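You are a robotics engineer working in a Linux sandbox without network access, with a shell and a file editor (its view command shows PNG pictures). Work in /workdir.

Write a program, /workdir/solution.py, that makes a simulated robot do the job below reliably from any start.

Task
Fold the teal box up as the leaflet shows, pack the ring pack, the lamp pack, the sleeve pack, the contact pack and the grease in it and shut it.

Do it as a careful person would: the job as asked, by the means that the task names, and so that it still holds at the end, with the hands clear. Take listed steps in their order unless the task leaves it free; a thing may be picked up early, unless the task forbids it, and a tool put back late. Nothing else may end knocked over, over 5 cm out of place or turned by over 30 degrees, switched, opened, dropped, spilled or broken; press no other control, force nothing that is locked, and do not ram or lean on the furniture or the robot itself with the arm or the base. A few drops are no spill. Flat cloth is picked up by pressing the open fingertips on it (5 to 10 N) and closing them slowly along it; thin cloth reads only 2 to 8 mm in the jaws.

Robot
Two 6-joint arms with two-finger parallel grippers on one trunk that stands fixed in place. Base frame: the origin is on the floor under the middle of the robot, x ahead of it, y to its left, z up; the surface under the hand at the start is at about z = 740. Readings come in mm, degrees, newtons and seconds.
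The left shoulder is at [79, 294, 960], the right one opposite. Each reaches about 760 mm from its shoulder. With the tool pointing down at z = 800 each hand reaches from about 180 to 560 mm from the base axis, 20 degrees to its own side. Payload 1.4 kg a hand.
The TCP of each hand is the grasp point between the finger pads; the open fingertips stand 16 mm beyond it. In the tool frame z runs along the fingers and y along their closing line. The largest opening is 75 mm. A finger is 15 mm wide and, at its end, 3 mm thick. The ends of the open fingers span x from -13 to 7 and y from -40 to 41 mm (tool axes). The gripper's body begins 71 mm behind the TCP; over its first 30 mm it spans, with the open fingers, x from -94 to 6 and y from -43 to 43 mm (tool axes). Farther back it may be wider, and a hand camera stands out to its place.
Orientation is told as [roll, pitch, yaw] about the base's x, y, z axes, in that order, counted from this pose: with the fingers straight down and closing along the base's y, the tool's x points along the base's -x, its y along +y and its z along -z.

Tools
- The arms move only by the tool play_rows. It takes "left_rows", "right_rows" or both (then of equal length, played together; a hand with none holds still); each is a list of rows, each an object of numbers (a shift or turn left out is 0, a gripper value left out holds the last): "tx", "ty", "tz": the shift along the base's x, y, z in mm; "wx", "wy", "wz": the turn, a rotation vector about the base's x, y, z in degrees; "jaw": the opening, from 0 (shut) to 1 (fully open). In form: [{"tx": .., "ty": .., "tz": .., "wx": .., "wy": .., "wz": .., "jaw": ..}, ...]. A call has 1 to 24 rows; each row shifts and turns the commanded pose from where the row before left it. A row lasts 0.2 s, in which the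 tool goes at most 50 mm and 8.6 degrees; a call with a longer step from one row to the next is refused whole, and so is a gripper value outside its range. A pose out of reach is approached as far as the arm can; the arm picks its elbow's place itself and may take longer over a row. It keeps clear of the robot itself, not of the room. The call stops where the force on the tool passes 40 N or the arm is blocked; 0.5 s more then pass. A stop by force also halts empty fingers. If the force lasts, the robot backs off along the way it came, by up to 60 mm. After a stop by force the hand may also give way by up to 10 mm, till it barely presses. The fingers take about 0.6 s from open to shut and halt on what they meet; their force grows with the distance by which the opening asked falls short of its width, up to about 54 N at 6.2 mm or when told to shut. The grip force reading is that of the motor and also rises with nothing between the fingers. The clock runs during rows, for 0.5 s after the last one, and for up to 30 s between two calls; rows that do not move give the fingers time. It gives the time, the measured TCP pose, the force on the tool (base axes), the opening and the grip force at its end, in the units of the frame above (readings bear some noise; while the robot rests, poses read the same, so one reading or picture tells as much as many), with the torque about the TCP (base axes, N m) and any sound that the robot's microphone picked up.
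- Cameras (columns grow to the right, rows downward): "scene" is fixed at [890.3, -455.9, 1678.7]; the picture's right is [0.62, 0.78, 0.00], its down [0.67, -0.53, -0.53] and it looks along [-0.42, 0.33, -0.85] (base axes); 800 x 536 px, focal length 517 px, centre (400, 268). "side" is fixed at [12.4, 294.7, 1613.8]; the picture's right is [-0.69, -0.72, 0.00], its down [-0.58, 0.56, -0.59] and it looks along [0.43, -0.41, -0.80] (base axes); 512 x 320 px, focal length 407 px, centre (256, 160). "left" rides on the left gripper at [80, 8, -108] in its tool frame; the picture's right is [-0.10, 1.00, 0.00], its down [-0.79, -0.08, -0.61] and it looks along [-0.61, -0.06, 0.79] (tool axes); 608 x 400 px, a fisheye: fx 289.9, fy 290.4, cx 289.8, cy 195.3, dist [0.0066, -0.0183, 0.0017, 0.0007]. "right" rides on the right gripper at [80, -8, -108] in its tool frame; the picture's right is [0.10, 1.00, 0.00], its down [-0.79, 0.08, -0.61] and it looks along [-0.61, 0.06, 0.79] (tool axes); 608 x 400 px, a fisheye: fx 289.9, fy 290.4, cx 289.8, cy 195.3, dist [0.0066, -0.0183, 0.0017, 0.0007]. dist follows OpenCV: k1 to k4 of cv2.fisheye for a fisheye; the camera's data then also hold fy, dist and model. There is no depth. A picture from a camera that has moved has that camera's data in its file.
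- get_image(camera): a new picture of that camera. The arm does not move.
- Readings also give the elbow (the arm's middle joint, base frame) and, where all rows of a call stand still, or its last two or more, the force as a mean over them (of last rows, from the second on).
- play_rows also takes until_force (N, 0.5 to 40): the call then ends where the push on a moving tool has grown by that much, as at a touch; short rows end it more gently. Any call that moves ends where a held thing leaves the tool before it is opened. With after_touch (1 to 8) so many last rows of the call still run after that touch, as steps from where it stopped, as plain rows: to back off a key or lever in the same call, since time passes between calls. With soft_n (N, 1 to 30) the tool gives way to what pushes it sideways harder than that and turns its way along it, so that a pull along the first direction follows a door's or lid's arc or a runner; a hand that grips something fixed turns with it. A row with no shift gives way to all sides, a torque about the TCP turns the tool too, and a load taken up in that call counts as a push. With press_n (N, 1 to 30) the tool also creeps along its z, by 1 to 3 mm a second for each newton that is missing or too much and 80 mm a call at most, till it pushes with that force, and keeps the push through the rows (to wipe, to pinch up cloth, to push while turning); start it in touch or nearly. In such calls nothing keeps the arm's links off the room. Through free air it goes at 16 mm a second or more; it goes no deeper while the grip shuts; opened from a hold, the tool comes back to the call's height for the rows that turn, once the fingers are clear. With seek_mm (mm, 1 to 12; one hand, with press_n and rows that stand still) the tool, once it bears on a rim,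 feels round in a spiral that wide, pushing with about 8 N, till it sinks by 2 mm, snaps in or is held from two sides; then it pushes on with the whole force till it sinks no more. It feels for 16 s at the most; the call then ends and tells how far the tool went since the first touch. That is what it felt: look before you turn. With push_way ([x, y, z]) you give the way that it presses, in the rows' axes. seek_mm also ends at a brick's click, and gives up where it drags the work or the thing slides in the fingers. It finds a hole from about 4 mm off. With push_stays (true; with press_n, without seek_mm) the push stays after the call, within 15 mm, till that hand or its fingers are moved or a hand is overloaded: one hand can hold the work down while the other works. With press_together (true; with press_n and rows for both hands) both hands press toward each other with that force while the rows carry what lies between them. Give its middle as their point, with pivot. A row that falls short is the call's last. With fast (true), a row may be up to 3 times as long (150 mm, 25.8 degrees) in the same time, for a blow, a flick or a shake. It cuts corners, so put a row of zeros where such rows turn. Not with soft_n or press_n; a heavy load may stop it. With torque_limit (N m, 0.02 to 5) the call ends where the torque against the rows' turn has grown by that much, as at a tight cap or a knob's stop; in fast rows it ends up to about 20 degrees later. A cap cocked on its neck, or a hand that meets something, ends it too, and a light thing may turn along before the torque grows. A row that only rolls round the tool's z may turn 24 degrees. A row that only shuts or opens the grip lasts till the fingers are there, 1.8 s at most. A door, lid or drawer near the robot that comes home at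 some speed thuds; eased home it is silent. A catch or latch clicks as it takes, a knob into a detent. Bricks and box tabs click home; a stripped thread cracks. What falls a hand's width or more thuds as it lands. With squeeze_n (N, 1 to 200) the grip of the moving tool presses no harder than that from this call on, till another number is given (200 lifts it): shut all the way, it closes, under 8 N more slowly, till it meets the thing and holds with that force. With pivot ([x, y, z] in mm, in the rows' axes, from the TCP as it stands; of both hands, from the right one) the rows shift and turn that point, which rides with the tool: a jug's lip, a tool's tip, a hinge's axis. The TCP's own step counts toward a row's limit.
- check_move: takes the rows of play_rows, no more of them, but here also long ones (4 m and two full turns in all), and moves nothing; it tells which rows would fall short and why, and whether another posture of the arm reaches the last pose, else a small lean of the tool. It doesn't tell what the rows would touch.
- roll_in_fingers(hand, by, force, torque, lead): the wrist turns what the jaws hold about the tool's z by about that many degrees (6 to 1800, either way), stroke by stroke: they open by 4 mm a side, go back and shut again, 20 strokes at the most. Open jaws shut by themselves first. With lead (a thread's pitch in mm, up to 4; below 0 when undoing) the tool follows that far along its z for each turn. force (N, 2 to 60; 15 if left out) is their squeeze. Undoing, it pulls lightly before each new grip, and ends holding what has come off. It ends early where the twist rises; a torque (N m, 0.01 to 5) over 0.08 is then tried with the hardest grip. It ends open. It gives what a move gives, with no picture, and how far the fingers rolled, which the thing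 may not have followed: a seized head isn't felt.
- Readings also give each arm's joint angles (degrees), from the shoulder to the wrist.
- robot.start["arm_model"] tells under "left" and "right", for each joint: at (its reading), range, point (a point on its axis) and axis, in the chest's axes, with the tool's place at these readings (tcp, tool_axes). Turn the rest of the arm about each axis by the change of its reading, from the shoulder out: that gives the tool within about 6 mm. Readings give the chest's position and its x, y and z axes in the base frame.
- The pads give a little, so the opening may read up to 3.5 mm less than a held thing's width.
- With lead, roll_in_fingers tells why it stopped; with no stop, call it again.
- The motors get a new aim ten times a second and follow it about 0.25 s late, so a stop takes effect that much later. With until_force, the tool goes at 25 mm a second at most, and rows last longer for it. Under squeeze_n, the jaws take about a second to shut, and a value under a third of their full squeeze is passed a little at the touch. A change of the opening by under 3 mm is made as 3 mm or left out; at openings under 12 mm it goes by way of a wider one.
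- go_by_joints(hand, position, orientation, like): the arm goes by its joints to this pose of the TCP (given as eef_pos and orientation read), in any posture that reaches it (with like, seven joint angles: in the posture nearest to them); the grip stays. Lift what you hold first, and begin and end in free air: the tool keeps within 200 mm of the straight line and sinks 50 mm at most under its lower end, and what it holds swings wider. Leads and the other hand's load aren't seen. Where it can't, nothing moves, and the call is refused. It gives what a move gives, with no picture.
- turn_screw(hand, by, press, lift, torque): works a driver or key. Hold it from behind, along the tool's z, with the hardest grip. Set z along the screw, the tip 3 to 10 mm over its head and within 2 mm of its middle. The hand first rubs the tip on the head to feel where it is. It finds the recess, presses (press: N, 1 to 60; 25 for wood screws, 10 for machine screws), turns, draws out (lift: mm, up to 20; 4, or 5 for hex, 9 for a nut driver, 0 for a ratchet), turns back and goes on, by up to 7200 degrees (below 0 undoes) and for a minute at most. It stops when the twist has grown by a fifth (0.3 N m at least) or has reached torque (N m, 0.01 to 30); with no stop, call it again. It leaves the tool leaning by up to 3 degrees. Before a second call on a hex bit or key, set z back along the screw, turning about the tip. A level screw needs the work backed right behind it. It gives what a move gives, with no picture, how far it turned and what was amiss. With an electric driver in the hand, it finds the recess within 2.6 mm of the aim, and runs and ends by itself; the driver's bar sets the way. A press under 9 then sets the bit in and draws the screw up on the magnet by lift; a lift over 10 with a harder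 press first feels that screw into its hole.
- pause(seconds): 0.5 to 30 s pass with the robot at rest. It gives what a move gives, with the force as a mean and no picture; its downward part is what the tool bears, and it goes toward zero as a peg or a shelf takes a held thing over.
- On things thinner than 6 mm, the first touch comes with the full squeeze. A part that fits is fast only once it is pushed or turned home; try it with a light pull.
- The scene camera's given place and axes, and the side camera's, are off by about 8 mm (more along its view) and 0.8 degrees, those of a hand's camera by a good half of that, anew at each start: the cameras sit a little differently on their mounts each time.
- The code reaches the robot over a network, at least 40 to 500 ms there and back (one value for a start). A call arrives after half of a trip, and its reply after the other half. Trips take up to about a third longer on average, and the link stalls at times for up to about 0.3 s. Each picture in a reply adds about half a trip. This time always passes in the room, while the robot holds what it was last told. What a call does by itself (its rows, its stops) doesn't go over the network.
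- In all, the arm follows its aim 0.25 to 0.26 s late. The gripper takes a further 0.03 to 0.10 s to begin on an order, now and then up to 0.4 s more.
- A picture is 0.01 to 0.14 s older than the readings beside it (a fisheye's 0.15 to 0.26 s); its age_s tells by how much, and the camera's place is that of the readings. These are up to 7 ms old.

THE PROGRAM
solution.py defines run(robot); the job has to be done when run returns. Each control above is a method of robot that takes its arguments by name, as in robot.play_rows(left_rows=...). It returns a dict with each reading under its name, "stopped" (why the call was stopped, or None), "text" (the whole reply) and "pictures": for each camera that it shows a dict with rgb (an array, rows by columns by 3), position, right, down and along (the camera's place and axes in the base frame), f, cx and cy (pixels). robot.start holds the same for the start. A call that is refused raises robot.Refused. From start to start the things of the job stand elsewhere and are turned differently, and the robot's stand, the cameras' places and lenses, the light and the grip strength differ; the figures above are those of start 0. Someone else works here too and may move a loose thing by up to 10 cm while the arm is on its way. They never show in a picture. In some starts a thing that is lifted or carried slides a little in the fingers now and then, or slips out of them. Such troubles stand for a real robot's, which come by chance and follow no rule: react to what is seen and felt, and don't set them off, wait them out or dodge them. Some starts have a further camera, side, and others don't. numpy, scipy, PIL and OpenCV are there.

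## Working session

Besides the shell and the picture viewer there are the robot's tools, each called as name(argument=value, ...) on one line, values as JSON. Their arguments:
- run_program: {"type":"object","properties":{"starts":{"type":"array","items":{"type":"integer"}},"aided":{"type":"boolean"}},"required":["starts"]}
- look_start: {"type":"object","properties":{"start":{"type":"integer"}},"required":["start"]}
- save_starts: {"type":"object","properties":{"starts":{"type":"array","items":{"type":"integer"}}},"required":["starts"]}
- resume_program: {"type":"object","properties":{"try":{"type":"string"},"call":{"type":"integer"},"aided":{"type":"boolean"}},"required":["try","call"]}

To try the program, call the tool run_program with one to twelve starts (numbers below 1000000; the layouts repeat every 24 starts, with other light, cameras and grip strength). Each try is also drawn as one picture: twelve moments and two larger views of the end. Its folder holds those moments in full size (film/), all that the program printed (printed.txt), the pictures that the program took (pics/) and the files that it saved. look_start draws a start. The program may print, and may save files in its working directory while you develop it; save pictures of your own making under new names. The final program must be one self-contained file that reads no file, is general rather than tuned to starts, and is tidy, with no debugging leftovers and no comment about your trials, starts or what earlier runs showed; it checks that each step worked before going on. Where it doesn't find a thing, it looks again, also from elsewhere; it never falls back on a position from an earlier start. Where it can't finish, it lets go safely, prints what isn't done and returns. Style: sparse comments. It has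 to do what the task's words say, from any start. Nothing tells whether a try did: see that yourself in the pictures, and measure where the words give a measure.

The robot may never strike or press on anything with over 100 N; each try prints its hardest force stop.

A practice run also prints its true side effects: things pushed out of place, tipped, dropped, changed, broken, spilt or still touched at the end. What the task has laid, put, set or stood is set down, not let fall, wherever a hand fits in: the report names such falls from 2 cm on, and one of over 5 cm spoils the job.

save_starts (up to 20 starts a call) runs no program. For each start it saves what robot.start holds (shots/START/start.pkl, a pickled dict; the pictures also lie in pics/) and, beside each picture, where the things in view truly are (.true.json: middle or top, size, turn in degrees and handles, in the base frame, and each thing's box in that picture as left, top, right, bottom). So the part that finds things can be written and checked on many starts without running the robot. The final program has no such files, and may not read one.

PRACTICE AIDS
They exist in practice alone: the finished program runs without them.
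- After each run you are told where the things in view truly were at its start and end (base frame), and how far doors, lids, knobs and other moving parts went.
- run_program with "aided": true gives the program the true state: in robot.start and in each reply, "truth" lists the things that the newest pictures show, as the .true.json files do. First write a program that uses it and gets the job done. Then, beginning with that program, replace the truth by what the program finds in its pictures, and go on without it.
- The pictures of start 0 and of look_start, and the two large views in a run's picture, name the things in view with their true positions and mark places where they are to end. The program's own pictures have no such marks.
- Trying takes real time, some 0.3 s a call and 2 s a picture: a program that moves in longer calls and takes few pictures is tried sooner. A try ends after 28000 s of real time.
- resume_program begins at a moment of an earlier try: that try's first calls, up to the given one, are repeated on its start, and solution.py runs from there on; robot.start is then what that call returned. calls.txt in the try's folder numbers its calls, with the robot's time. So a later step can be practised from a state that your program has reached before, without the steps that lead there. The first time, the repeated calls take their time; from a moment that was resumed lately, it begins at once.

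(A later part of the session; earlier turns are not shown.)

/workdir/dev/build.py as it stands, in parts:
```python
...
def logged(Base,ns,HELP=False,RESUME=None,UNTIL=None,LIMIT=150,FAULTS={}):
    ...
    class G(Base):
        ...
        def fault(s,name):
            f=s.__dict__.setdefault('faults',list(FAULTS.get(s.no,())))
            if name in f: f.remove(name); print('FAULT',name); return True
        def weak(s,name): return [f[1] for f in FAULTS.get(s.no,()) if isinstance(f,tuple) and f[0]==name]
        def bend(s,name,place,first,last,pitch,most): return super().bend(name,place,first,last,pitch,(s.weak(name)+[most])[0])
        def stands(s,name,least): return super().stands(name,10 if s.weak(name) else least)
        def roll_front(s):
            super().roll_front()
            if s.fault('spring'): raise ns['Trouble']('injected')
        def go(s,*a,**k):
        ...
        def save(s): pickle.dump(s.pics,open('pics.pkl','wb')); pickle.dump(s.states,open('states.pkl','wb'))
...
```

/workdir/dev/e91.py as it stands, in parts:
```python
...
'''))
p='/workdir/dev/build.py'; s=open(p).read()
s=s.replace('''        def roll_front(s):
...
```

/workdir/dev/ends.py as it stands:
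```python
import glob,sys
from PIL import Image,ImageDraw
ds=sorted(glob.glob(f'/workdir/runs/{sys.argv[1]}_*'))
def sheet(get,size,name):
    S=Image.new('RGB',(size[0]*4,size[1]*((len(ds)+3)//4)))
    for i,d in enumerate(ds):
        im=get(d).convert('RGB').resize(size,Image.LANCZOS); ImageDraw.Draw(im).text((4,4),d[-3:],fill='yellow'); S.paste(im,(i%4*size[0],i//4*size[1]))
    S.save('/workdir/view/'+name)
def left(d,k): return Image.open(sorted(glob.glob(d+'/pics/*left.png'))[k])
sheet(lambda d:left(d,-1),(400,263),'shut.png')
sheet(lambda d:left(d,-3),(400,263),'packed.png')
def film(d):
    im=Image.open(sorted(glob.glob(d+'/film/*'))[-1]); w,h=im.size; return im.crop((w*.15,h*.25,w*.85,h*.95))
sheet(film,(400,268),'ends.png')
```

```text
truly, at the end (base frame, mm): teal box middle [405.0, -25.0, 741.0], turned -150.0 degrees; ring pack middle [466.0, -31.0, 753.0], turned -60.0 degrees; lamp pack middle [390.0, 0.0, 754.0], turned -60.0 degrees; sleeve pack middle [436.0, 36.0, 753.0], turned 119.0 degrees; contact pack middle [335.0, -18.0, 752.0], turned -61.0 degrees; grease middle [389.0, -82.0, 753.0], turned -49.0 degrees; green patch plug middle [405.0, 369.0, 745.0], turned -78.0 degrees; green patch lead middle [287.0, 403.0, 743.0]; green patch plug middle [382.0, 480.0, 745.0], turned -78.0 degrees; teal box left front ear middle [427.0, 83.0, 768.0], turned to 89.6 degrees (shut 90.0, open 0.0); teal box wall top middle [364.0, 48.0, 795.0], turned to 80.6 degrees (shut 90.0, open 0.0); blue patch plug middle [374.0, 526.0, 746.0], turned -78.0 degrees; teal box front wall middle [363.0, 51.0, 768.0], turned to 89.5 degrees (shut 90.0, open 0.0); teal box inner wall middle [366.0, 45.0, 770.0], turned to 98.5 degrees (shut 90.0, open 0.0);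 teal box lid flap middle [368.0, 41.0, 772.0], turned to 87.5 degrees (shut 90.0, open 0.0); blue patch lead middle [255.0, 559.0, 743.0]
truly, parts that move: teal box right side turns from 90 (shut) to 0 (open) degrees: 0 at the start, -0.2 to 148.6 on the way, 89.7 at the end; teal box right front ear turns from 90 (shut) to 0 (open) degrees: -0 at the start, -29.4 to 141.4 on the way, 89.6 at the end; teal box right back ear turns from 90 (shut) to 0 (open) degrees: 0 at the start, -28.5 to 172 on the way, 95 at the end; teal box right lid wing turns from 90 (shut) to 0 (open) degrees: 0 at the start, 0 to 172 on the way, 97.7 at the end; teal box back wall turns from 90 (shut) to 0 (open) degrees: -0 at the start, -4.1 to 90.6 on the way, 90.6 at the end; teal box lid turns from 90 (shut) to 0 (open) degrees: 0 at the start, -2.9 to 92.3 on the way, 92.3 at the end; teal box lid flap turns from 90 (shut) to 0 (open) degrees: 0 at the start, 0 to 132.7 on the way, 87.5 at the end; teal box inner wall turns from 90 (shut) to 0 (open) degrees: -0 at the start, -0 to 110 on the way, 98.5 at the end

start 507: the program ran to its end; ended at 728 s after 405 calls; force stops 0; side effects: none; picture: runs/092_start507/film.png
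truly, at the start (base frame, mm): teal box middle [510.0, -198.0, 741.0], turned 171.0 degrees; ring pack middle [358.0, 11.0, 750.0], turned 146.0 degrees; teal box inside top [510.0, -199.0, 743.0], turned 171.0 degrees; lamp pack middle [629.0, 75.0, 751.0], turned 150.0 degrees; sleeve pack middle [364.0, 187.0, 750.0], turned 18.0 degrees; contact pack middle [528.0, 150.0, 749.0], turned 20.0 degrees; grease middle [388.0, 98.0, 750.0], turned -79.0 degrees; teal box right side middle [384.0, -177.0, 741.0], turned to 0.0 degrees (shut 90.0, open 0.0); teal box right front ear middle [403.0, -66.0, 741.0], turned to -0.0 degrees (shut 90.0, open 0.0); teal box right back ear middle [366.0, -288.0, 741.0], turned to 0.0 degrees (shut 90.0, open 0.0); green patch lead middle [323.0, 367.0, 743.0]; teal box front wall middle [529.0, -86.0, 741.0], turned to -0.0 degrees (shut 90.0, open 0.0); teal box back wall middle [492.0, -309.0, 741.0], turned to -0.0 degrees (shut 90.0, open 0.0); teal box right lid wing middle [358.0, -400.0, 741.0], turned to 0.0 degrees (shut 90.0, open 0.0); green patch plug middle [440.0, 333.0, 745.0], turned -78.0 degrees; teal box wall top middle [534.0, -57.0, 741.0], turned to -0.0 degrees (shut 90.0, open 0.0)
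truly, at the end (base frame, mm): teal box middle [417.0, -34.0, 741.0], turned -151.0 degrees; ring pack middle [479.0, -42.0, 753.0], turned 119.0 degrees; teal box inside top [418.0, -36.0, 743.0], turned -151.0 degrees; lamp pack middle [401.0, -6.0, 754.0], turned 121.0 degrees; sleeve pack middle [451.0, 23.0, 753.0], turned -60.0 degrees; contact pack middle [351.0, -33.0, 752.0], turned -60.0 degrees; grease middle [397.0, -90.0, 754.0], turned 86.0 degrees; green patch lead middle [323.0, 367.0, 743.0]; green patch plug middle [440.0, 333.0, 745.0], turned -78.0 degrees; green patch plug middle [417.0, 445.0, 745.0], turned -78.0 degrees; blue patch plug middle [410.0, 490.0, 746.0], turned -78.0 degrees; teal box wall top middle [377.0, 39.0, 795.0], turned to 82.2 degrees (shut 90.0, open 0.0); teal box left front ear middle [440.0, 74.0, 768.0], turned to 89.6 degrees (shut 90.0, open 0.0); teal box front wall middle [375.0, 42.0, 768.0], turned to 89.5 degrees (shut 90.0, open 0.0); teal box inner wall middle [378.0, 36.0, 769.0], turned to 96.9 degrees (shut 90.0, open 0.0); teal box lid flap middle [381.0, 32.0, 769.0], turned to 86.5 degrees (shut 90.0, open 0.0)
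truly, parts that move: teal box right side turns from 90 (shut) to 0 (open) degrees: 0 at the start, -0.2 to 147.2 on the way, 89.6 at the end; teal box right front ear turns from 90 (shut) to 0 (open) degrees: -0 at the start, -26.7 to 140 on the way, 89.6 at the end; teal box right back ear turns from 90 (shut) to 0 (open) degrees: 0 at the start, -25.4 to 172 on the way, 91.2 at the end; teal box front wall turns from 90 (shut) to 0 (open) degrees: -0 at the start, -0.3 to 90.5 on the way, 89.5 at the end; teal box back wall turns from 90 (shut) to 0 (open) degrees: -0 at the start, -4.5 to 89.6 on the way, 89.5 at the end; teal box right lid wing turns from 90 (shut) to 0 (open) degrees: 0 at the start, 0 to 172 on the way, 98.7 at the end; teal box wall top turns from 90 (shut) to 0 (open) degrees: -0 at the start, -0.5 to 97.9 on the way, 82.2 at the end; teal box lid turns from 90 (shut) to 0 (open) degrees: 0 at the start, -2.6 to 93.4 on the way, 93.4 at the end

start 508: the program ran to its end; ended at 783 s after 392 calls; force stops 0; side effects: none; picture: runs/092_start508/film.png
truly, at the start (base frame, mm): teal box middle [544.0, -224.0, 741.0], turned 170.0 degrees; ring pack middle [470.0, 199.0, 750.0], turned -7.0 degrees; teal box inside top [544.0, -225.0, 743.0], turned 170.0 degrees; lamp pack middle [321.0, 186.0, 751.0], turned -155.0 degrees; sleeve pack middle [352.0, 17.0, 750.0], turned -120.0 degrees; contact pack middle [481.0, 57.0, 749.0], turned 139.0 degrees; grease middle [588.0, 247.0, 750.0], turned 46.0 degrees; teal box right front ear middle [438.0, -90.0, 741.0], turned to -0.0 degrees (shut 90.0, open 0.0); teal box right side middle [418.0, -201.0, 741.0], turned to 0.0 degrees (shut 90.0, open 0.0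); green patch plug middle [440.0, 333.0, 745.0], turned -78.0 degrees; green patch lead middle [323.0, 367.0, 743.0]; teal box right back ear middle [398.0, -312.0, 741.0], turned to 0.0 degrees (shut 90.0, open 0.0); teal box front wall middle [564.0, -112.0, 741.0], turned to -0.0 degrees (shut 90.0, open 0.0); teal box wall top middle [569.0, -83.0, 741.0], turned to -0.0 degrees (shut 90.0, open 0.0); teal box inner wall middle [574.0, -54.0, 741.0], turned to -0.0 degrees (shut 90.0, open 0.0); green patch plug middle [417.0, 445.0, 745.0], turned -78.0 degrees
truly, at the end (base frame, mm): teal box middle [407.0, -37.0, 741.0], turned -151.0 degrees; ring pack middle [470.0, -48.0, 753.0], turned -61.0 degrees; teal box inside top [408.0, -39.0, 743.0], turned -151.0 degrees; lamp pack middle [392.0, -8.0, 754.0], turned 119.0 degrees; sleeve pack middle [441.0, 17.0, 753.0], turned 119.0 degrees; contact pack middle [344.0, -39.0, 752.0], turned 119.0 degrees; grease middle [389.0, -99.0, 754.0], turned 5.0 degrees; green patch lead middle [323.0, 367.0, 743.0]; green patch plug middle [440.0, 333.0, 745.0], turned -78.0 degrees; green patch plug middle [417.0, 445.0, 745.0], turned -78.0 degrees; blue patch plug middle [410.0, 490.0, 746.0], turned -78.0 degrees; teal box wall top middle [367.0, 36.0, 795.0], turned to 83.8 degrees (shut 90.0, open 0.0); teal box left front ear middle [431.0, 71.0, 768.0], turned to 89.6 degrees (shut 90.0, open 0.0); teal box front wall middle [366.0, 39.0, 768.0], turned to 89.5 degrees (shut 90.0, open 0.0); teal box inner wall middle [369.0, 33.0, 769.0], turned to 95.4 degrees (shut 90.0, open 0.0); teal box lid flap middle [371.0, 29.0, 768.0], turned to 86.3 degrees (shut 90.0, open 0.0)
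truly, parts that move: teal box right front ear turns from 90 (shut) to 0 (open) degrees: -0 at the start, -25.4 to 141.2 on the way, 89.6 at the end; teal box right side turns from 90 (shut) to 0 (open) degrees: 0 at the start, -0.2 to 147.2 on the way, 89.6 at the end; teal box right back ear turns from 90 (shut) to 0 (open) degrees: 0 at the start, -25.3 to 172 on the way, 91 at the end; teal box front wall turns from 90 (shut) to 0 (open) degrees: -0 at the start, -1.6 to 90.5 on the way, 89.5 at the end; teal box wall top turns from 90 (shut) to 0 (open) degrees: -0 at the start, -0.1 to 97.4 on the way, 83.8 at the end; teal box inner wall turns from 90 (shut) to 0 (open) degrees: -0 at the start, -0 to 109.7 on the way, 95.4 at the end; teal box right lid wing turns from 90 (shut) to 0 (open) degrees: 0 at the start, 0 to 172 on the way, 97.7 at the end; teal box back wall turns from 90 (shut) to 0 (open) degrees: -0 at the start, -2.7 to 90.6 on the way, 89.3 at the end

start 509: the program ran to its end; ended at 778 s after 419 calls; force stops 0; side effects: none; picture: runs/092_start509/film.png
truly, at the start (base frame, mm): teal box middle [546.0, -212.0, 741.0], turned 166.0 degrees; ring pack middle [459.0, 217.0, 750.0], turned -58.0 degrees; teal box inside top [545.0, -214.0, 743.0], turned 166.0 degrees; lamp pack middle [565.0, 241.0, 751.0], turned -107.0 degrees; sleeve pack middle [346.0, 141.0, 750.0], turned -54.0 degrees; contact pack middle [511.0, 88.0, 749.0], turned 32.0 degrees; grease middle [326.0, 63.0, 750.0], turned 128.0 degrees; teal box right side middle [421.0, -182.0, 741.0], turned to 0.0 degrees (shut 90.0, open 0.0); teal box right back ear middle [395.0, -291.0, 741.0], turned to 0.0 degrees (shut 90.0, open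 0.0); teal box right front ear middle [448.0, -72.0, 741.0], turned to -0.0 degrees (shut 90.0, open 0.0); teal box back wall middle [519.0, -322.0, 741.0], turned to -0.0 degrees (shut 90.0, open 0.0); teal box front wall middle [572.0, -102.0, 741.0], turned to -0.0 degrees (shut 90.0, open 0.0); teal box right lid wing middle [378.0, -403.0, 741.0], turned to 0.0 degrees (shut 90.0, open 0.0); teal box wall top middle [580.0, -73.0, 741.0], turned to -0.0 degrees (shut 90.0, open 0.0); green patch plug middle [405.0, 298.0, 745.0], turned -78.0 degrees; green patch lead middle [287.0, 332.0, 743.0]
truly, at the end (base frame, mm): teal box middle [415.0, -27.0, 741.0], turned -149.0 degrees; ring pack middle [479.0, -31.0, 753.0], turned -58.0 degrees; lamp pack middle [404.0, -2.0, 754.0], turned 122.0 degrees; sleeve pack middle [448.0, 36.0, 753.0], turned -58.0 degrees; contact pack middle [354.0, -29.0, 752.0], turned -58.0 degrees; grease middle [401.0, -82.0, 754.0], turned -148.0 degrees; green patch lead middle [287.0, 332.0, 743.0]; green patch plug middle [405.0, 298.0, 745.0], turned -78.0 degrees; green patch plug middle [382.0, 410.0, 745.0], turned -78.0 degrees; blue patch lead middle [255.0, 489.0, 743.0]; teal box wall top middle [372.0, 44.0, 795.0], turned to 81.8 degrees (shut 90.0, open 0.0); teal box left front ear middle [434.0, 82.0, 768.0], turned to 89.6 degrees (shut 90.0, open 0.0); teal box front wall middle [370.0, 47.0, 768.0], turned to 89.5 degrees (shut 90.0, open 0.0); teal box inner wall middle [374.0, 41.0, 769.0], turned to 97.4 degrees (shut 90.0, open 0.0); teal box lid flap middle [376.0, 37.0, 770.0], turned to 87.0 degrees (shut 90.0, open 0.0); teal box right back ear middle [396.0, -135.0, 768.0], turned to 92.1 degrees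 (shut 90.0, open 0.0)
truly, parts that move: teal box right side turns from 90 (shut) to 0 (open) degrees: 0 at the start, 0 to 147.1 on the way, 89.7 at the end; teal box right back ear turns from 90 (shut) to 0 (open) degrees: 0 at the start, -24.8 to 172 on the way, 92.1 at the end; teal box right front ear turns from 90 (shut) to 0 (open) degrees: -0 at the start, -26.3 to 136 on the way, 89.6 at the end; teal box back wall turns from 90 (shut) to 0 (open) degrees: -0 at the start, -2.4 to 87.5 on the way, 87.5 at the end; teal box front wall turns from 90 (shut) to 0 (open) degrees: -0 at the start, -0.2 to 90.5 on the way, 89.5 at the end; teal box right lid wing turns from 90 (shut) to 0 (open) degrees: 0 at the start, 0 to 172 on the way, 98.2 at the end; teal box wall top turns from 90 (shut) to 0 (open) degrees: -0 at the start, -0.1 to 98.2 on the way, 81.8 at the end; teal box lid turns from 90 (shut) to 0 (open) degrees: 0 at the start, -2.3 to 92.8 on the way, 92.8 at the end

start 510: the program ran to its end; ended at 850 s after 454 calls; force stops 0; side effects: none; picture: runs/092_start510/film.png
truly, at the start (base frame, mm): teal box middle [528.0, -286.0, 741.0], turned 162.0 degrees; ring pack middle [369.0, -65.0, 750.0], turned 51.0 degrees; teal box inside top [528.0, -287.0, 743.0], turned 162.0 degrees; lamp pack middle [593.0, -9.0, 751.0], turned -178.0 degrees; sleeve pack middle [512.0, 82.0, 750.0], turned -125.0 degrees; contact pack middle [311.0, 108.0, 749.0], turned 90.0 degrees; grease middle [466.0, -10.0, 750.0], turned 24.0 degrees; teal box right side middle [406.0, -246.0, 741.0], turned to 0.0 degrees (shut 90.0, open 0.0); teal box right back ear middle [372.0, -354.0, 741.0], turned to 0.0 degrees (shut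 90.0, open 0.0); green patch lead middle [323.0, 226.0, 743.0]; green patch plug middle [440.0, 192.0, 745.0], turned -78.0 degrees; teal box right front ear middle [441.0, -139.0, 741.0], turned to -0.0 degrees (shut 90.0, open 0.0); teal box right lid wing middle [348.0, -463.0, 741.0], turned to 0.0 degrees (shut 90.0, open 0.0); green patch plug middle [417.0, 303.0, 745.0], turned -78.0 degrees; teal box back wall middle [494.0, -393.0, 741.0], turned to -0.0 degrees (shut 90.0, open 0.0); teal box front wall middle [563.0, -178.0, 741.0], turned to -0.0 degrees (shut 90.0, open 0.0)
truly, at the end (base frame, mm): teal box middle [417.0, -29.0, 741.0], turned -150.0 degrees; ring pack middle [477.0, -33.0, 753.0], turned -59.0 degrees; teal box inside top [418.0, -30.0, 743.0], turned -150.0 degrees; lamp pack middle [401.0, -3.0, 754.0], turned 121.0 degrees; sleeve pack middle [450.0, 29.0, 753.0], turned 122.0 degrees; contact pack middle [351.0, -31.0, 752.0], turned 121.0 degrees; grease middle [397.0, -86.0, 754.0], turned 133.0 degrees; green patch lead middle [323.0, 226.0, 743.0]; green patch plug middle [417.0, 303.0, 745.0], turned -78.0 degrees; blue patch plug middle [410.0, 349.0, 746.0], turned -78.0 degrees; blue patch lead middle [290.0, 383.0, 743.0]; green patch plug middle [440.0, 192.0, 745.0], turned -78.0 degrees; blue patch plug middle [387.0, 461.0, 746.0], turned -78.0 degrees; teal box wall top middle [375.0, 44.0, 795.0], turned to 86.9 degrees (shut 90.0, open 0.0); teal box left front ear middle [438.0, 80.0, 768.0], turned to 89.6 degrees (shut 90.0, open 0.0); teal box front wall middle [374.0, 47.0, 768.0], turned to 89.5 degrees (shut 90.0, open 0.0)
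truly, parts that move: teal box right side turns from 90 (shut) to 0 (open) degrees: 0 at the start, -0.1 to 147.6 on the way, 89.6 at the end; teal box right back ear turns from 90 (shut) to 0 (open) degrees: 0 at the start, -26.4 to 172 on the way, 92.3 at the end; teal box right front ear turns from 90 (shut) to 0 (open) degrees: -0 at the start, -27.4 to 139.3 on the way, 89.6 at the end; teal box right lid wing turns from 90 (shut) to 0 (open) degrees: 0 at the start, 0 to 172 on the way, 97.7 at the end; teal box back wall turns from 90 (shut) to 0 (open) degrees: -0 at the start, -2.7 to 87.3 on the way, 87.3 at the end; teal box front wall turns from 90 (shut) to 0 (open) degrees: -0 at the start, -0.1 to 90.5 on the way, 89.5 at the end; teal box lid turns from 90 (shut) to 0 (open) degrees: 0 at the start, -1.9 to 93.4 on the way, 93.4 at the end; teal box lid flap turns from 90 (shut) to 0 (open) degrees: 0 at the start, 0 to 133.5 on the way, 86.4 at the end

start 511: the program ran to its end; ended at 724 s after 381 calls; force stops 0; side effects: none; picture: runs/092_start511/film.png
truly, at the start (base frame, mm): teal box middle [504.0, -145.0, 741.0], turned 171.0 degrees; ring pack middle [630.0, 179.0, 750.0], turned 137.0 degrees; teal box inside top [504.0, -146.0, 743.0], turned 171.0 degrees; lamp pack middle [548.0, 314.0, 751.0], turned -74.0 degrees; sleeve pack middle [408.0, 271.0, 750.0], turned -46.0 degrees; contact pack middle [353.0, 198.0, 749.0], turned -17.0 degrees; grease middle [313.0, 89.0, 750.0], turned -116.0 degrees; teal box right side middle [378.0, -125.0, 741.0], turned to 0.0 degrees (shut 90.0, open 0.0); teal box right front ear middle [395.0, -14.0, 741.0], turned to -0.0 degrees (shut 90.0, open 0.0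); teal box right back ear middle [360.0, -236.0, 741.0], turned to 0.0 degrees (shut 90.0, open 0.0); green patch plug middle [405.0, 369.0, 745.0], turned -78.0 degrees; teal box front wall middle [521.0, -33.0, 741.0], turned to -0.0 degrees (shut 90.0, open 0.0); green patch lead middle [287.0, 403.0, 743.0]; teal box wall top middle [526.0, -3.0, 741.0], turned to -0.0 degrees (shut 90.0, open 0.0); teal box inner wall middle [531.0, 26.0, 741.0], turned to -0.0 degrees (shut 90.0, open 0.0); teal box back wall middle [487.0, -257.0, 741.0], turned to -0.0 degrees (shut 90.0, open 0.0)
truly, at the end (base frame, mm): teal box middle [399.0, -27.0, 741.0], turned -152.0 degrees; ring pack middle [461.0, -34.0, 753.0], turned 118.0 degrees; teal box inside top [400.0, -29.0, 743.0], turned -152.0 degrees; lamp pack middle [391.0, -5.0, 754.0], turned 119.0 degrees; sleeve pack middle [437.0, 29.0, 753.0], turned -61.0 degrees; contact pack middle [334.0, -25.0, 752.0], turned -63.0 degrees; green patch plug middle [405.0, 369.0, 745.0], turned -78.0 degrees; green patch lead middle [287.0, 403.0, 743.0]; green patch plug middle [382.0, 480.0, 745.0], turned -78.0 degrees; teal box wall top middle [360.0, 46.0, 795.0], turned to 85.2 degrees (shut 90.0, open 0.0); teal box left front ear middle [423.0, 80.0, 768.0], turned to 89.6 degrees (shut 90.0, open 0.0); teal box front wall middle [358.0, 49.0, 768.0], turned to 89.5 degrees (shut 90.0, open 0.0); teal box inner wall middle [361.0, 43.0, 769.0], turned to 94.0 degrees (shut 90.0, open 0.0); teal box lid flap middle [364.0, 39.0, 773.0], turned to 87.8 degrees (shut 90.0, open 0.0); teal box right front ear middle [296.0, 12.0, 768.0], turned to 89.6 degrees (shut 90.0, open 0.0); teal box right back ear middle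 [374.0, -134.0, 768.0], turned to 92.3 degrees (shut 90.0, open 0.0)
truly, parts that move: teal box right side turns from 90 (shut) to 0 (open) degrees: 0 at the start, 0 to 146.7 on the way, 89.7 at the end; teal box right front ear turns from 90 (shut) to 0 (open) degrees: -0 at the start, -24.8 to 138.1 on the way, 89.6 at the end; teal box right back ear turns from 90 (shut) to 0 (open) degrees: 0 at the start, -23.5 to 172 on the way, 92.3 at the end; teal box front wall turns from 90 (shut) to 0 (open) degrees: -0 at the start, -0.1 to 90.6 on the way, 89.5 at the end; teal box wall top turns from 90 (shut) to 0 (open) degrees: -0 at the start, -0.1 to 98 on the way, 85.2 at the end; teal box inner wall turns from 90 (shut) to 0 (open) degrees: -0 at the start, -0 to 109.6 on the way, 94 at the end; teal box back wall turns from 90 (shut) to 0 (open) degrees: -0 at the start, -2.4 to 90.6 on the way, 87.9 at the end; teal box right lid wing turns from 90 (shut) to 0 (open) degrees: 0 at the start, 0 to 172 on the way, 99.6 at the end
```

```bash
cd /workdir; cmp solution.py keep/solution092.py && echo same; for d in runs/092_*; do echo "$d: $(cat $d/printed.txt | tr '\n' ';' | cut -c1-400)"; done; python3 dev/ends.py 092; ls view/ends.png view/packed.png view/shut.png
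```

```text
same
runs/092_start500: 
runs/092_start501: 
runs/092_start502: 
runs/092_start503: 
runs/092_start504: 
runs/092_start505: 
runs/092_start506: 
runs/092_start507: 
runs/092_start508: 
runs/092_start509: 
runs/092_start510: 
runs/092_start511: 
view/ends.png
view/packed.png
view/shut.png
```

View /workdir/view/ends.png

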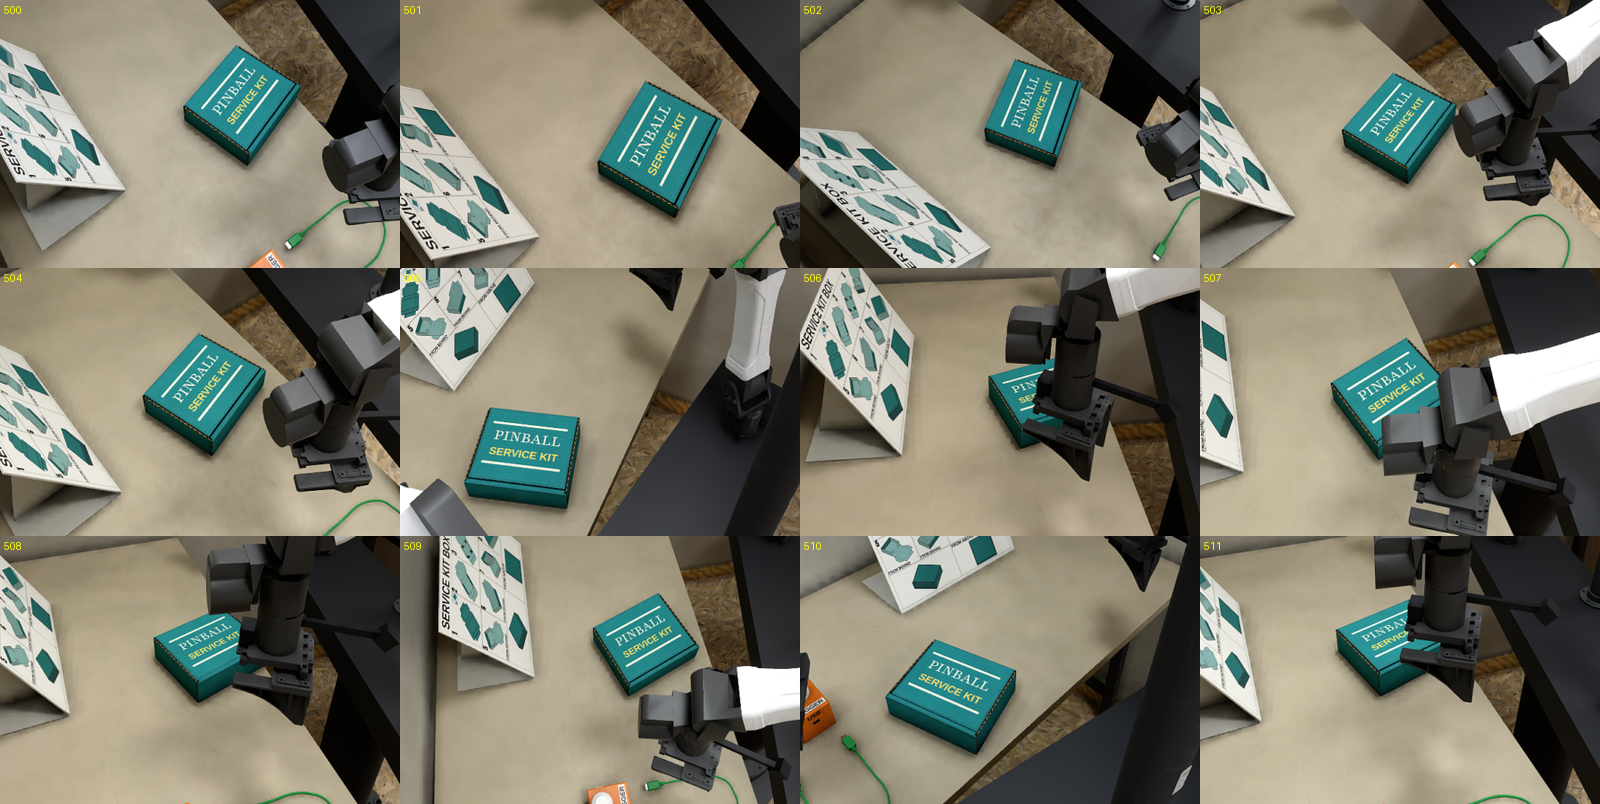

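View /workdir/view/packed.png

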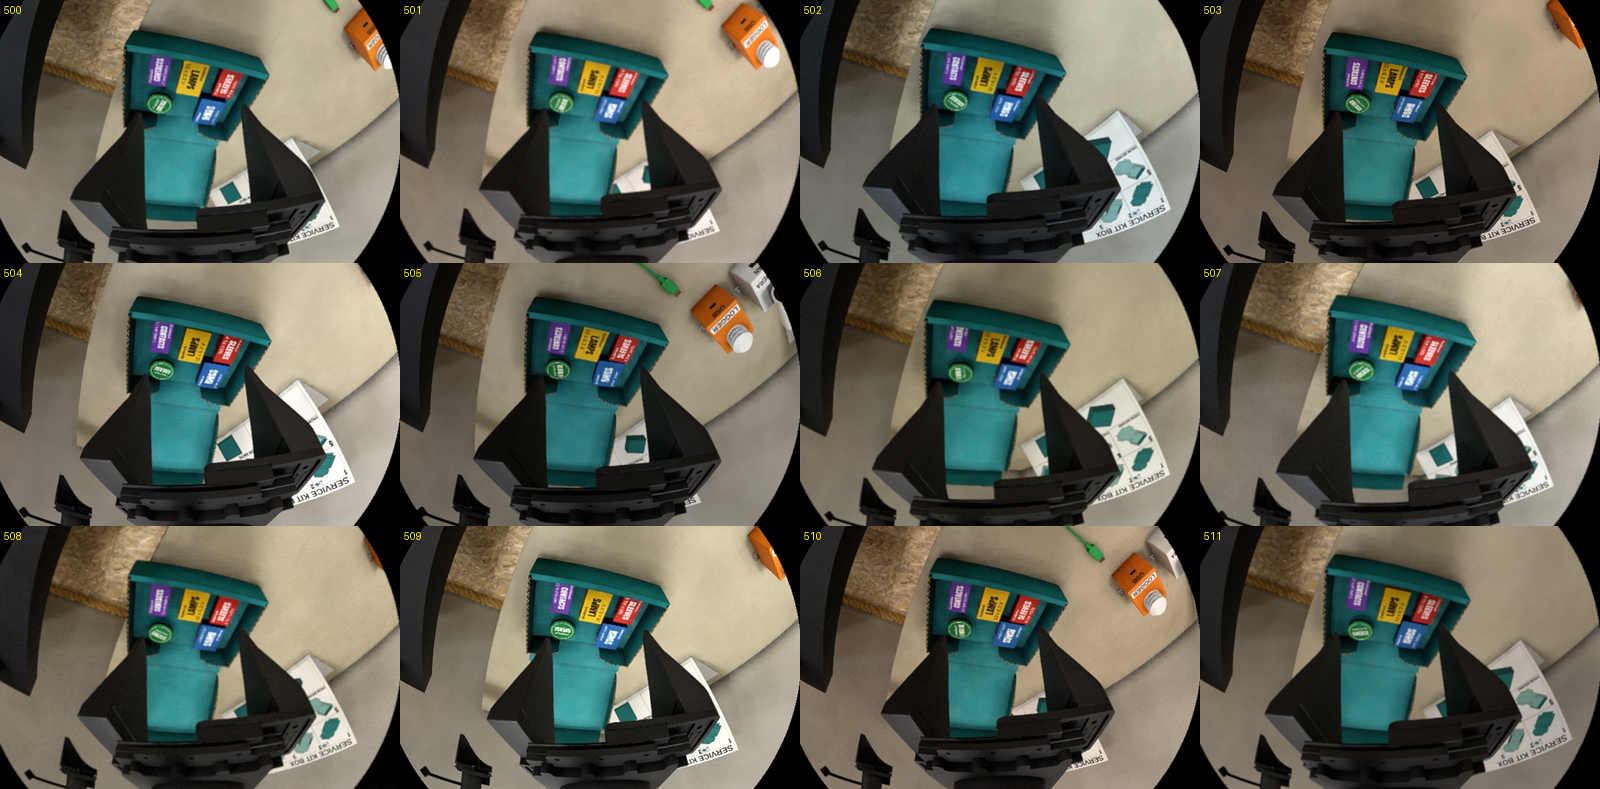

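View /workdir/view/shut.png

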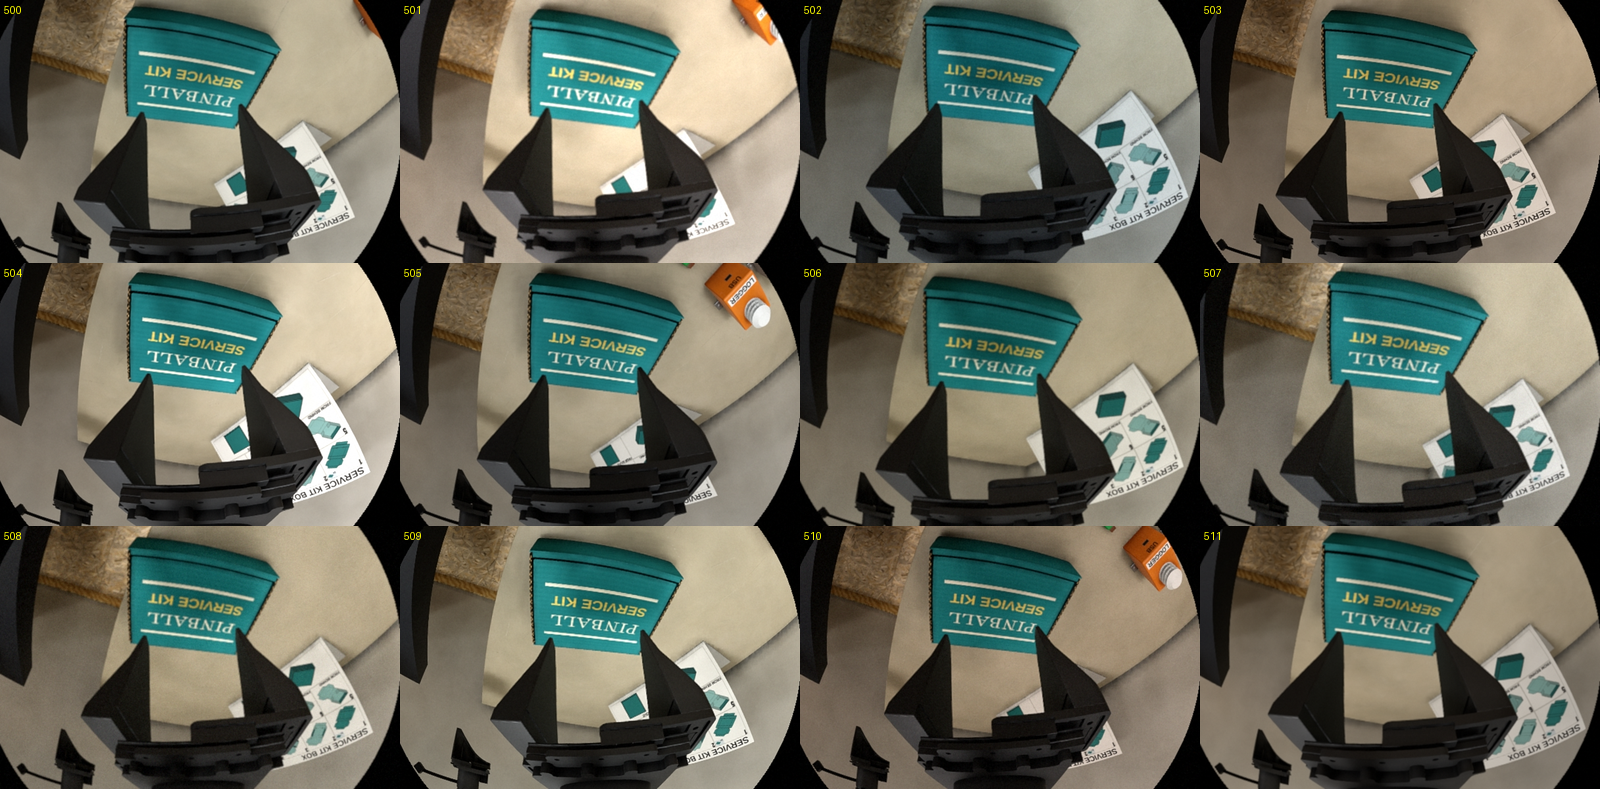

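```bash
cd /workdir && ls runs/092_start500; head -8 runs/092_start500/calls.txt | cut -c1-300; for d in runs/092_*; do echo "$d calls $(wc -l < $d/calls.txt) left-tool $(grep -c 'left the tool' $d/calls.txt) thud $(grep -ci 'thud' $d/calls.txt) stop $(grep -ci 'stop' $d/calls.txt) reach $(grep -ci 'out of reach' $d/calls.txt) pics $(ls $d/pics/*.png | wc -l)"; done; cat src/e_goods.py | sed -n 150,305p
```

```text
calls.txt
film
film.png
pics
printed.txt
solution.py
1 2.6 s play_rows
2 2.6 s get_image
3 2.8 s get_image
4 5.9 s play_rows
5 6.0 s get_image
6 6.2 s get_image
7 11.2 s play_rows
8 11.2 s get_image
runs/092_start500 calls 436 left-tool 0 thud 0 stop 0 reach 0 pics 77
runs/092_start501 calls 440 left-tool 0 thud 0 stop 0 reach 0 pics 72
runs/092_start502 calls 385 left-tool 0 thud 0 stop 0 reach 0 pics 67
runs/092_start503 calls 386 left-tool 0 thud 0 stop 0 reach 0 pics 66
runs/092_start504 calls 386 left-tool 0 thud 0 stop 0 reach 0 pics 66
runs/092_start505 calls 428 left-tool 0 thud 0 stop 0 reach 0 pics 69
runs/092_start506 calls 396 left-tool 0 thud 0 stop 0 reach 0 pics 73
runs/092_start507 calls 405 left-tool 0 thud 0 stop 0 reach 0 pics 69
runs/092_start508 calls 392 left-tool 0 thud 0 stop 0 reach 0 pics 68
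runs/092_start509 calls 419 left-tool 0 thud 0 stop 0 reach 0 pics 70
runs/092_start510 calls 454 left-tool 0 thud 0 stop 0 reach 0 pics 77
runs/092_start511 calls 381 left-tool 0 thud 0 stop 0 reach 0 pics 65
        over = (skin[:, 2] - TABLE - sample(relief, cells(skin))).min()
        return min(max(over, -9) / 3 + 3, self.ease("left", self.placed(p, R, 75), self.placed(p + Z * 75, R)))

    def tray_gap(self, P):
        """How near the points come to the tray from outside."""
        return (abs(self.local(P)[:, :2]) - (103, 88)).max(1).min() if self.angles["front"] > 45 else np.inf

    def finger_room(self, name, body, pitch):
        fingers = FINGERS * (1, GOODS[name][1] / 2 + 10, 1) @ tool(body, pitch, body).T + (*self.goods[name][:2], TABLE)
        return np.inf if self.packed(name) else max(self.tray_gap(fingers), -3) / 1.5 - 3

    def failures(self, *grip):
        return sum((abs(vec(*grip) - failed) < (30, 30, 25, 15)).all() for failed in self.failed_grips)

    def best_grip(self, name, pitches, least=-2.5):
        """The bearing of the hand's body and its lean to take the thing across its width, if any has room enough."""
        relief, (x, y, yaw) = self.relief(name), self.goods[name]
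        bodies = ([(0, a) for a in range(-120, 121, 20)] if name == "grease" else
                  [(abs(skew) / 5, wrap(yaw + end + skew)) for end in (0, 180) for skew in (0, 13, -13, 26, -26)])
        rooms = {(body, pitch): min(self.grip_room(relief, x, y, body, pitch), self.finger_room(name, body, pitch), 6 + cost)
                 - cost - abs(pitch - 14) / 10 for cost, body in bodies for pitch in pitches}
        return max((grip for grip in rooms if rooms[grip] >= least),
                   key=lambda grip: rooms[grip] - 3 * self.failures(x, y, *grip), default=None)

    def can_fetch(self, name):
        x, y, _ = self.goods[name]
        return x > np.polyval(self.edge, y) + 150

    def fetch(self, name):
        """Draws a thing that can't be gripped where it lies nearer, under the fingertips. It may push others along."""
        height, (x, y, _) = GOODS[name][2], self.goods[name]
        p = self.local(vec(x, y, TABLE + height))
        a = self.radial("left", p)[0]
        room = clearance(self.relief(name) > 30)

        def merit(off):
            track = self.origin + (p - np.outer((45, 85, 130), heading(a + off))) @ self.axes.T
            return min(sample(room, cells(track)).min(), 45) - abs(off) / 3

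        u = -heading(a + max(range(-45, 46, 15), key=merit))
        p, q = p + u * 3, p + u * 85

        def ways(body, tilt):
            return [Way(point, tool(a + body, tilt, a), 0, at=TIP) for point in (p + Z * 45, p, q)]

        self.fly(left=ways(*self.easiest("left", ways, lambda body, tilt: tilt / 8, (90, -90), range(32, 63, 5)))[:1])
        pull = u * 3 - Z * 6
        self.go(left=landing(p) + [Way(p, force=-Z * 6), Way(p, force=pull), Way(q, force=pull), Way(force=-Z * 6),
                                   Way(q + Z * 10), Way(q + Z * 90)], step=14)
        self.goods[name][:2] = end = self.world(q)[:2]
        for other in GOODS:
            if np.linalg.norm(self.goods[other][:2] - end) < 110 and not self.packed(other):
                self.hunt(other)

    def take_up(self, name, pitches, least=-2.5):
        """Grips the thing and gives the hand's turn and lean, or None if it hasn't got it."""
        width = GOODS[name][1]
        for attempt in range(7):
            if not (grip := self.best_grip(name, pitches, least)):
                return None
            was, R = self.goods[name], tool(*grip, grip[0])
            self.failed_grips.append((*was[:2], *grip))
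            floor, worst = (TABLE + CARD, 7) if self.packed(name) else (TABLE, 4.5)
            hover, jaw = (62, width + 14) if self.tray_gap(self.corners(name)) < 35 else (38, 75)
            p = vec(*was[:2], floor)
            self.fly(left=[self.placed(p + Z * 90, R, 75)])
            self.go(left=[self.placed(p + Z * (hover + 22), R), self.placed(p + Z * hover, R), Way(), Way()], step=25)
            if not self.find(name, [self.view("left")], floor, worst) and attempt < 3:
                self.hunt(name)
                continue
            now = self.goods[name]
            if np.linalg.norm((now - was)[:2]) > 14 or (name != "grease" and abs(wrap(2 * (now - was)[2])) > 24):
                self.rise("left")
                continue
            p = vec(*now[:2], floor)
            self.go(left=[self.placed(p + Z * (hover - 4), R, jaw), self.placed(p + Z * 34, R), Way()], step=8)
            self.trim("left")
            self.go(left=[self.placed(p + Z * 16, R)], step=12)
            self.urge("left", self.placed(p + Z * 7, R), -Z, 0, 4, 8)
            if abs(self.shut_jaws("left", 20) - width + 1) < 5:
                self.failed_grips.pop()
                return grip
            self.go(left=[Way(jaw=jaw)] * 3 + [self.placed(p + Z * 90, R)], squeeze_n=200)
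            self.hunt(name)
            return None
        raise Trouble(f"the {name} could not be picked up")

    def carry_to(self, name, p, R, over):
        """Takes what the hand holds to p, `over` mm above the table, and sets it down; if that fails, back where it lay."""
        width, start = GOODS[name][1], self.world(self.tip("left"))
        for goal, axes in ((p + Z * (start[2] - TABLE), R), (start, self.want["left"].R)):
            try:
                self.go(left=[Way(self.tip("left") * [1, 1, 0] + Z * (start[2] - TABLE + over + 8))], step=25, carrying=True)
                self.fly(left=[self.placed(goal + Z * (over + 4), axes)], carrying=True)
                self.go(left=[self.placed(goal + Z * 26, axes)], step=20, carrying=True)
                self.trim("left")
                self.go(left=[self.placed(goal + Z * 8, axes), self.placed(goal - Z * 2, axes), Way()], step=12, carrying=True)
                break
            except Trouble:
                if self.opening("left") < width - 9:
                    break
        held, here = self.opening("left") > width - 9, self.tip("left")
        self.go(left=[Way(jaw=width + 9 if held else None)] * 3 + [Way(here + Z * 25), Way(here * [1, 1, 0] + Z * 105)],
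                step=25, squeeze_n=200)
        self.goods[name] = vec(*self.world(here)[:2], bearing(axes[:, 1]) + 90)
        return held and axes is R

    def spot_for(self, name, taken, pitch):
        """A bare place out of the way, and the hand's turn and lean there."""
        others = np.any([self.footprint(other) for other in GOODS if other != name], 0)
        free = np.minimum(np.minimum(clearance(~self.bare | others), clearance(self.tall)), clearance(taken) + 14)
        reach = np.linalg.norm((GRID - self.arms["left"].base)[..., :2], axis=-1)
        way = np.linalg.norm(GRID[..., :2] - self.goods[name][:2], axis=-1)
        merit = np.minimum(free, 58) - np.maximum(reach - 545, 0) / 3 - way / 60 - 99 * (free < 38)
        merit -= np.maximum(GRID[..., 1] - 200, 0) / 12
        relief, found = self.relief(name), []
        for _ in range(8):
            cell = np.unravel_index(np.argmax(merit), merit.shape)
            x, y, _ = GRID[cell]
            a = bearing(GRID[cell] - self.arms["left"].base)
            found += [(min(self.grip_room(relief, x, y, a + off, lean), 6) + merit[cell] / 3 - abs(off) / 30 - abs(lean - pitch) / 7
                       - max(lean - 28, 0) / 5 - 3 * self.failures(x, y, a + off, lean), x, y, a + off, lean)
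                      for off in (0, 35, -35, 70, -70) for lean in (pitch, pitch - 7, pitch + 7, pitch - 14, pitch + 14)]
            merit[np.linalg.norm(GRID - GRID[cell], axis=-1) < 45] -= 99
        return max(found)[1:]

    def set_aside(self, name, taken):
        for _ in range(10):
            least = -2.5 if self.can_fetch(name) else -20
            if self.can_fetch(name) and not self.best_grip(name, ANY_LEAN):
                self.fetch(name)
            elif grip := self.take_up(name, ANY_LEAN, least):
                x, y, body, pitch = self.spot_for(name, taken, grip[1])
                across = region(np.array([self.goods[name], (x, y, 0)]))
                over = 100 if clearance(self.relief(name) > 30)[across].min() < 75 else 34
                if self.carry_to(name, vec(x, y, TABLE), tool(body, pitch, body), over):
                    return
                self.failed_grips.append((x, y, body, pitch))
                self.hunt(name)
        raise Trouble(f"the {name} could not be put aside")

    def clear_bench(self):
        """Puts aside whatever lies where the blank will be slid and folded."""
        taken = np.any([region(oblong(*patch)) for patch in NEEDED], 0)
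        for share in np.linspace(0, 1, 6):
            place = self.state[BOX] + share * np.r_[(BENCH - self.state[BOX])[:2], self.offset(*BENCH)[1]]
            taken |= region(oblong(place, -165, -155, 165, 300), oblong(place, -108, -212, 108, 360))
        for name in sorted(GOODS, key=lambda name: -self.goods[name][1]):
            if (self.footprint(name) & taken).any():
                self.set_aside(name, taken)

    def in_tray(self, x, y):
        return (abs(self.local(vec(x, y, TABLE))[:2]) < (95, 78)).all()

    def packed(self, name):
        return self.angles["front"] > 45 and self.in_tray(*self.goods[name][:2])
```

```bash
cd /workdir && cat > dev/seq.py <<'EOF'
import glob,sys
from PIL import Image,ImageDraw
for s in sys.argv[1:]:
    fs=[f for f in sorted(glob.glob(f'/workdir/runs/092_start{s}/pics/*.png')) if 'left' in f or 'right' in f]
    w,h,n=182,120,11
    S=Image.new('RGB',(w*n,h*((len(fs)+n-1)//n)))
    for i,f in enumerate(fs):
        im=Image.open(f).convert('RGB').resize((w,h),Image.LANCZOS); ImageDraw.Draw(im).text((2,2),f.split('/')[-1][:5],fill='yellow'); S.paste(im,(i%n*w,i//n*h))
    S.save(f'/workdir/view/seq{s}.png')
EOF
python3 dev/seq.py 500 510 506 501
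python3 - <<'EOF'
p='/workdir/dev/build.py'; s=open(p).read()
a=s.index("        def weak(s,name)"); b=s.index("        def roll_front(s):")
s=s[:a]+'''        def bend(s,name,place,first,last,pitch,most):
            for f in FAULTS.get(s.no,()):
                if isinstance(f,tuple) and f[0]==name and s.fault(f): most=f[1]
            return super().bend(name,place,first,last,pitch,most)
'''+s[b:]
open(p,'w').write(s)
EOF
python3 dev/build.py UNTIL=16 LIMIT=60 "FAULTS={512:[('near wing',98)],513:[('near wing',75)],514:[('near wing',106),('flap',100)]}"
```

```text
(no output)
```

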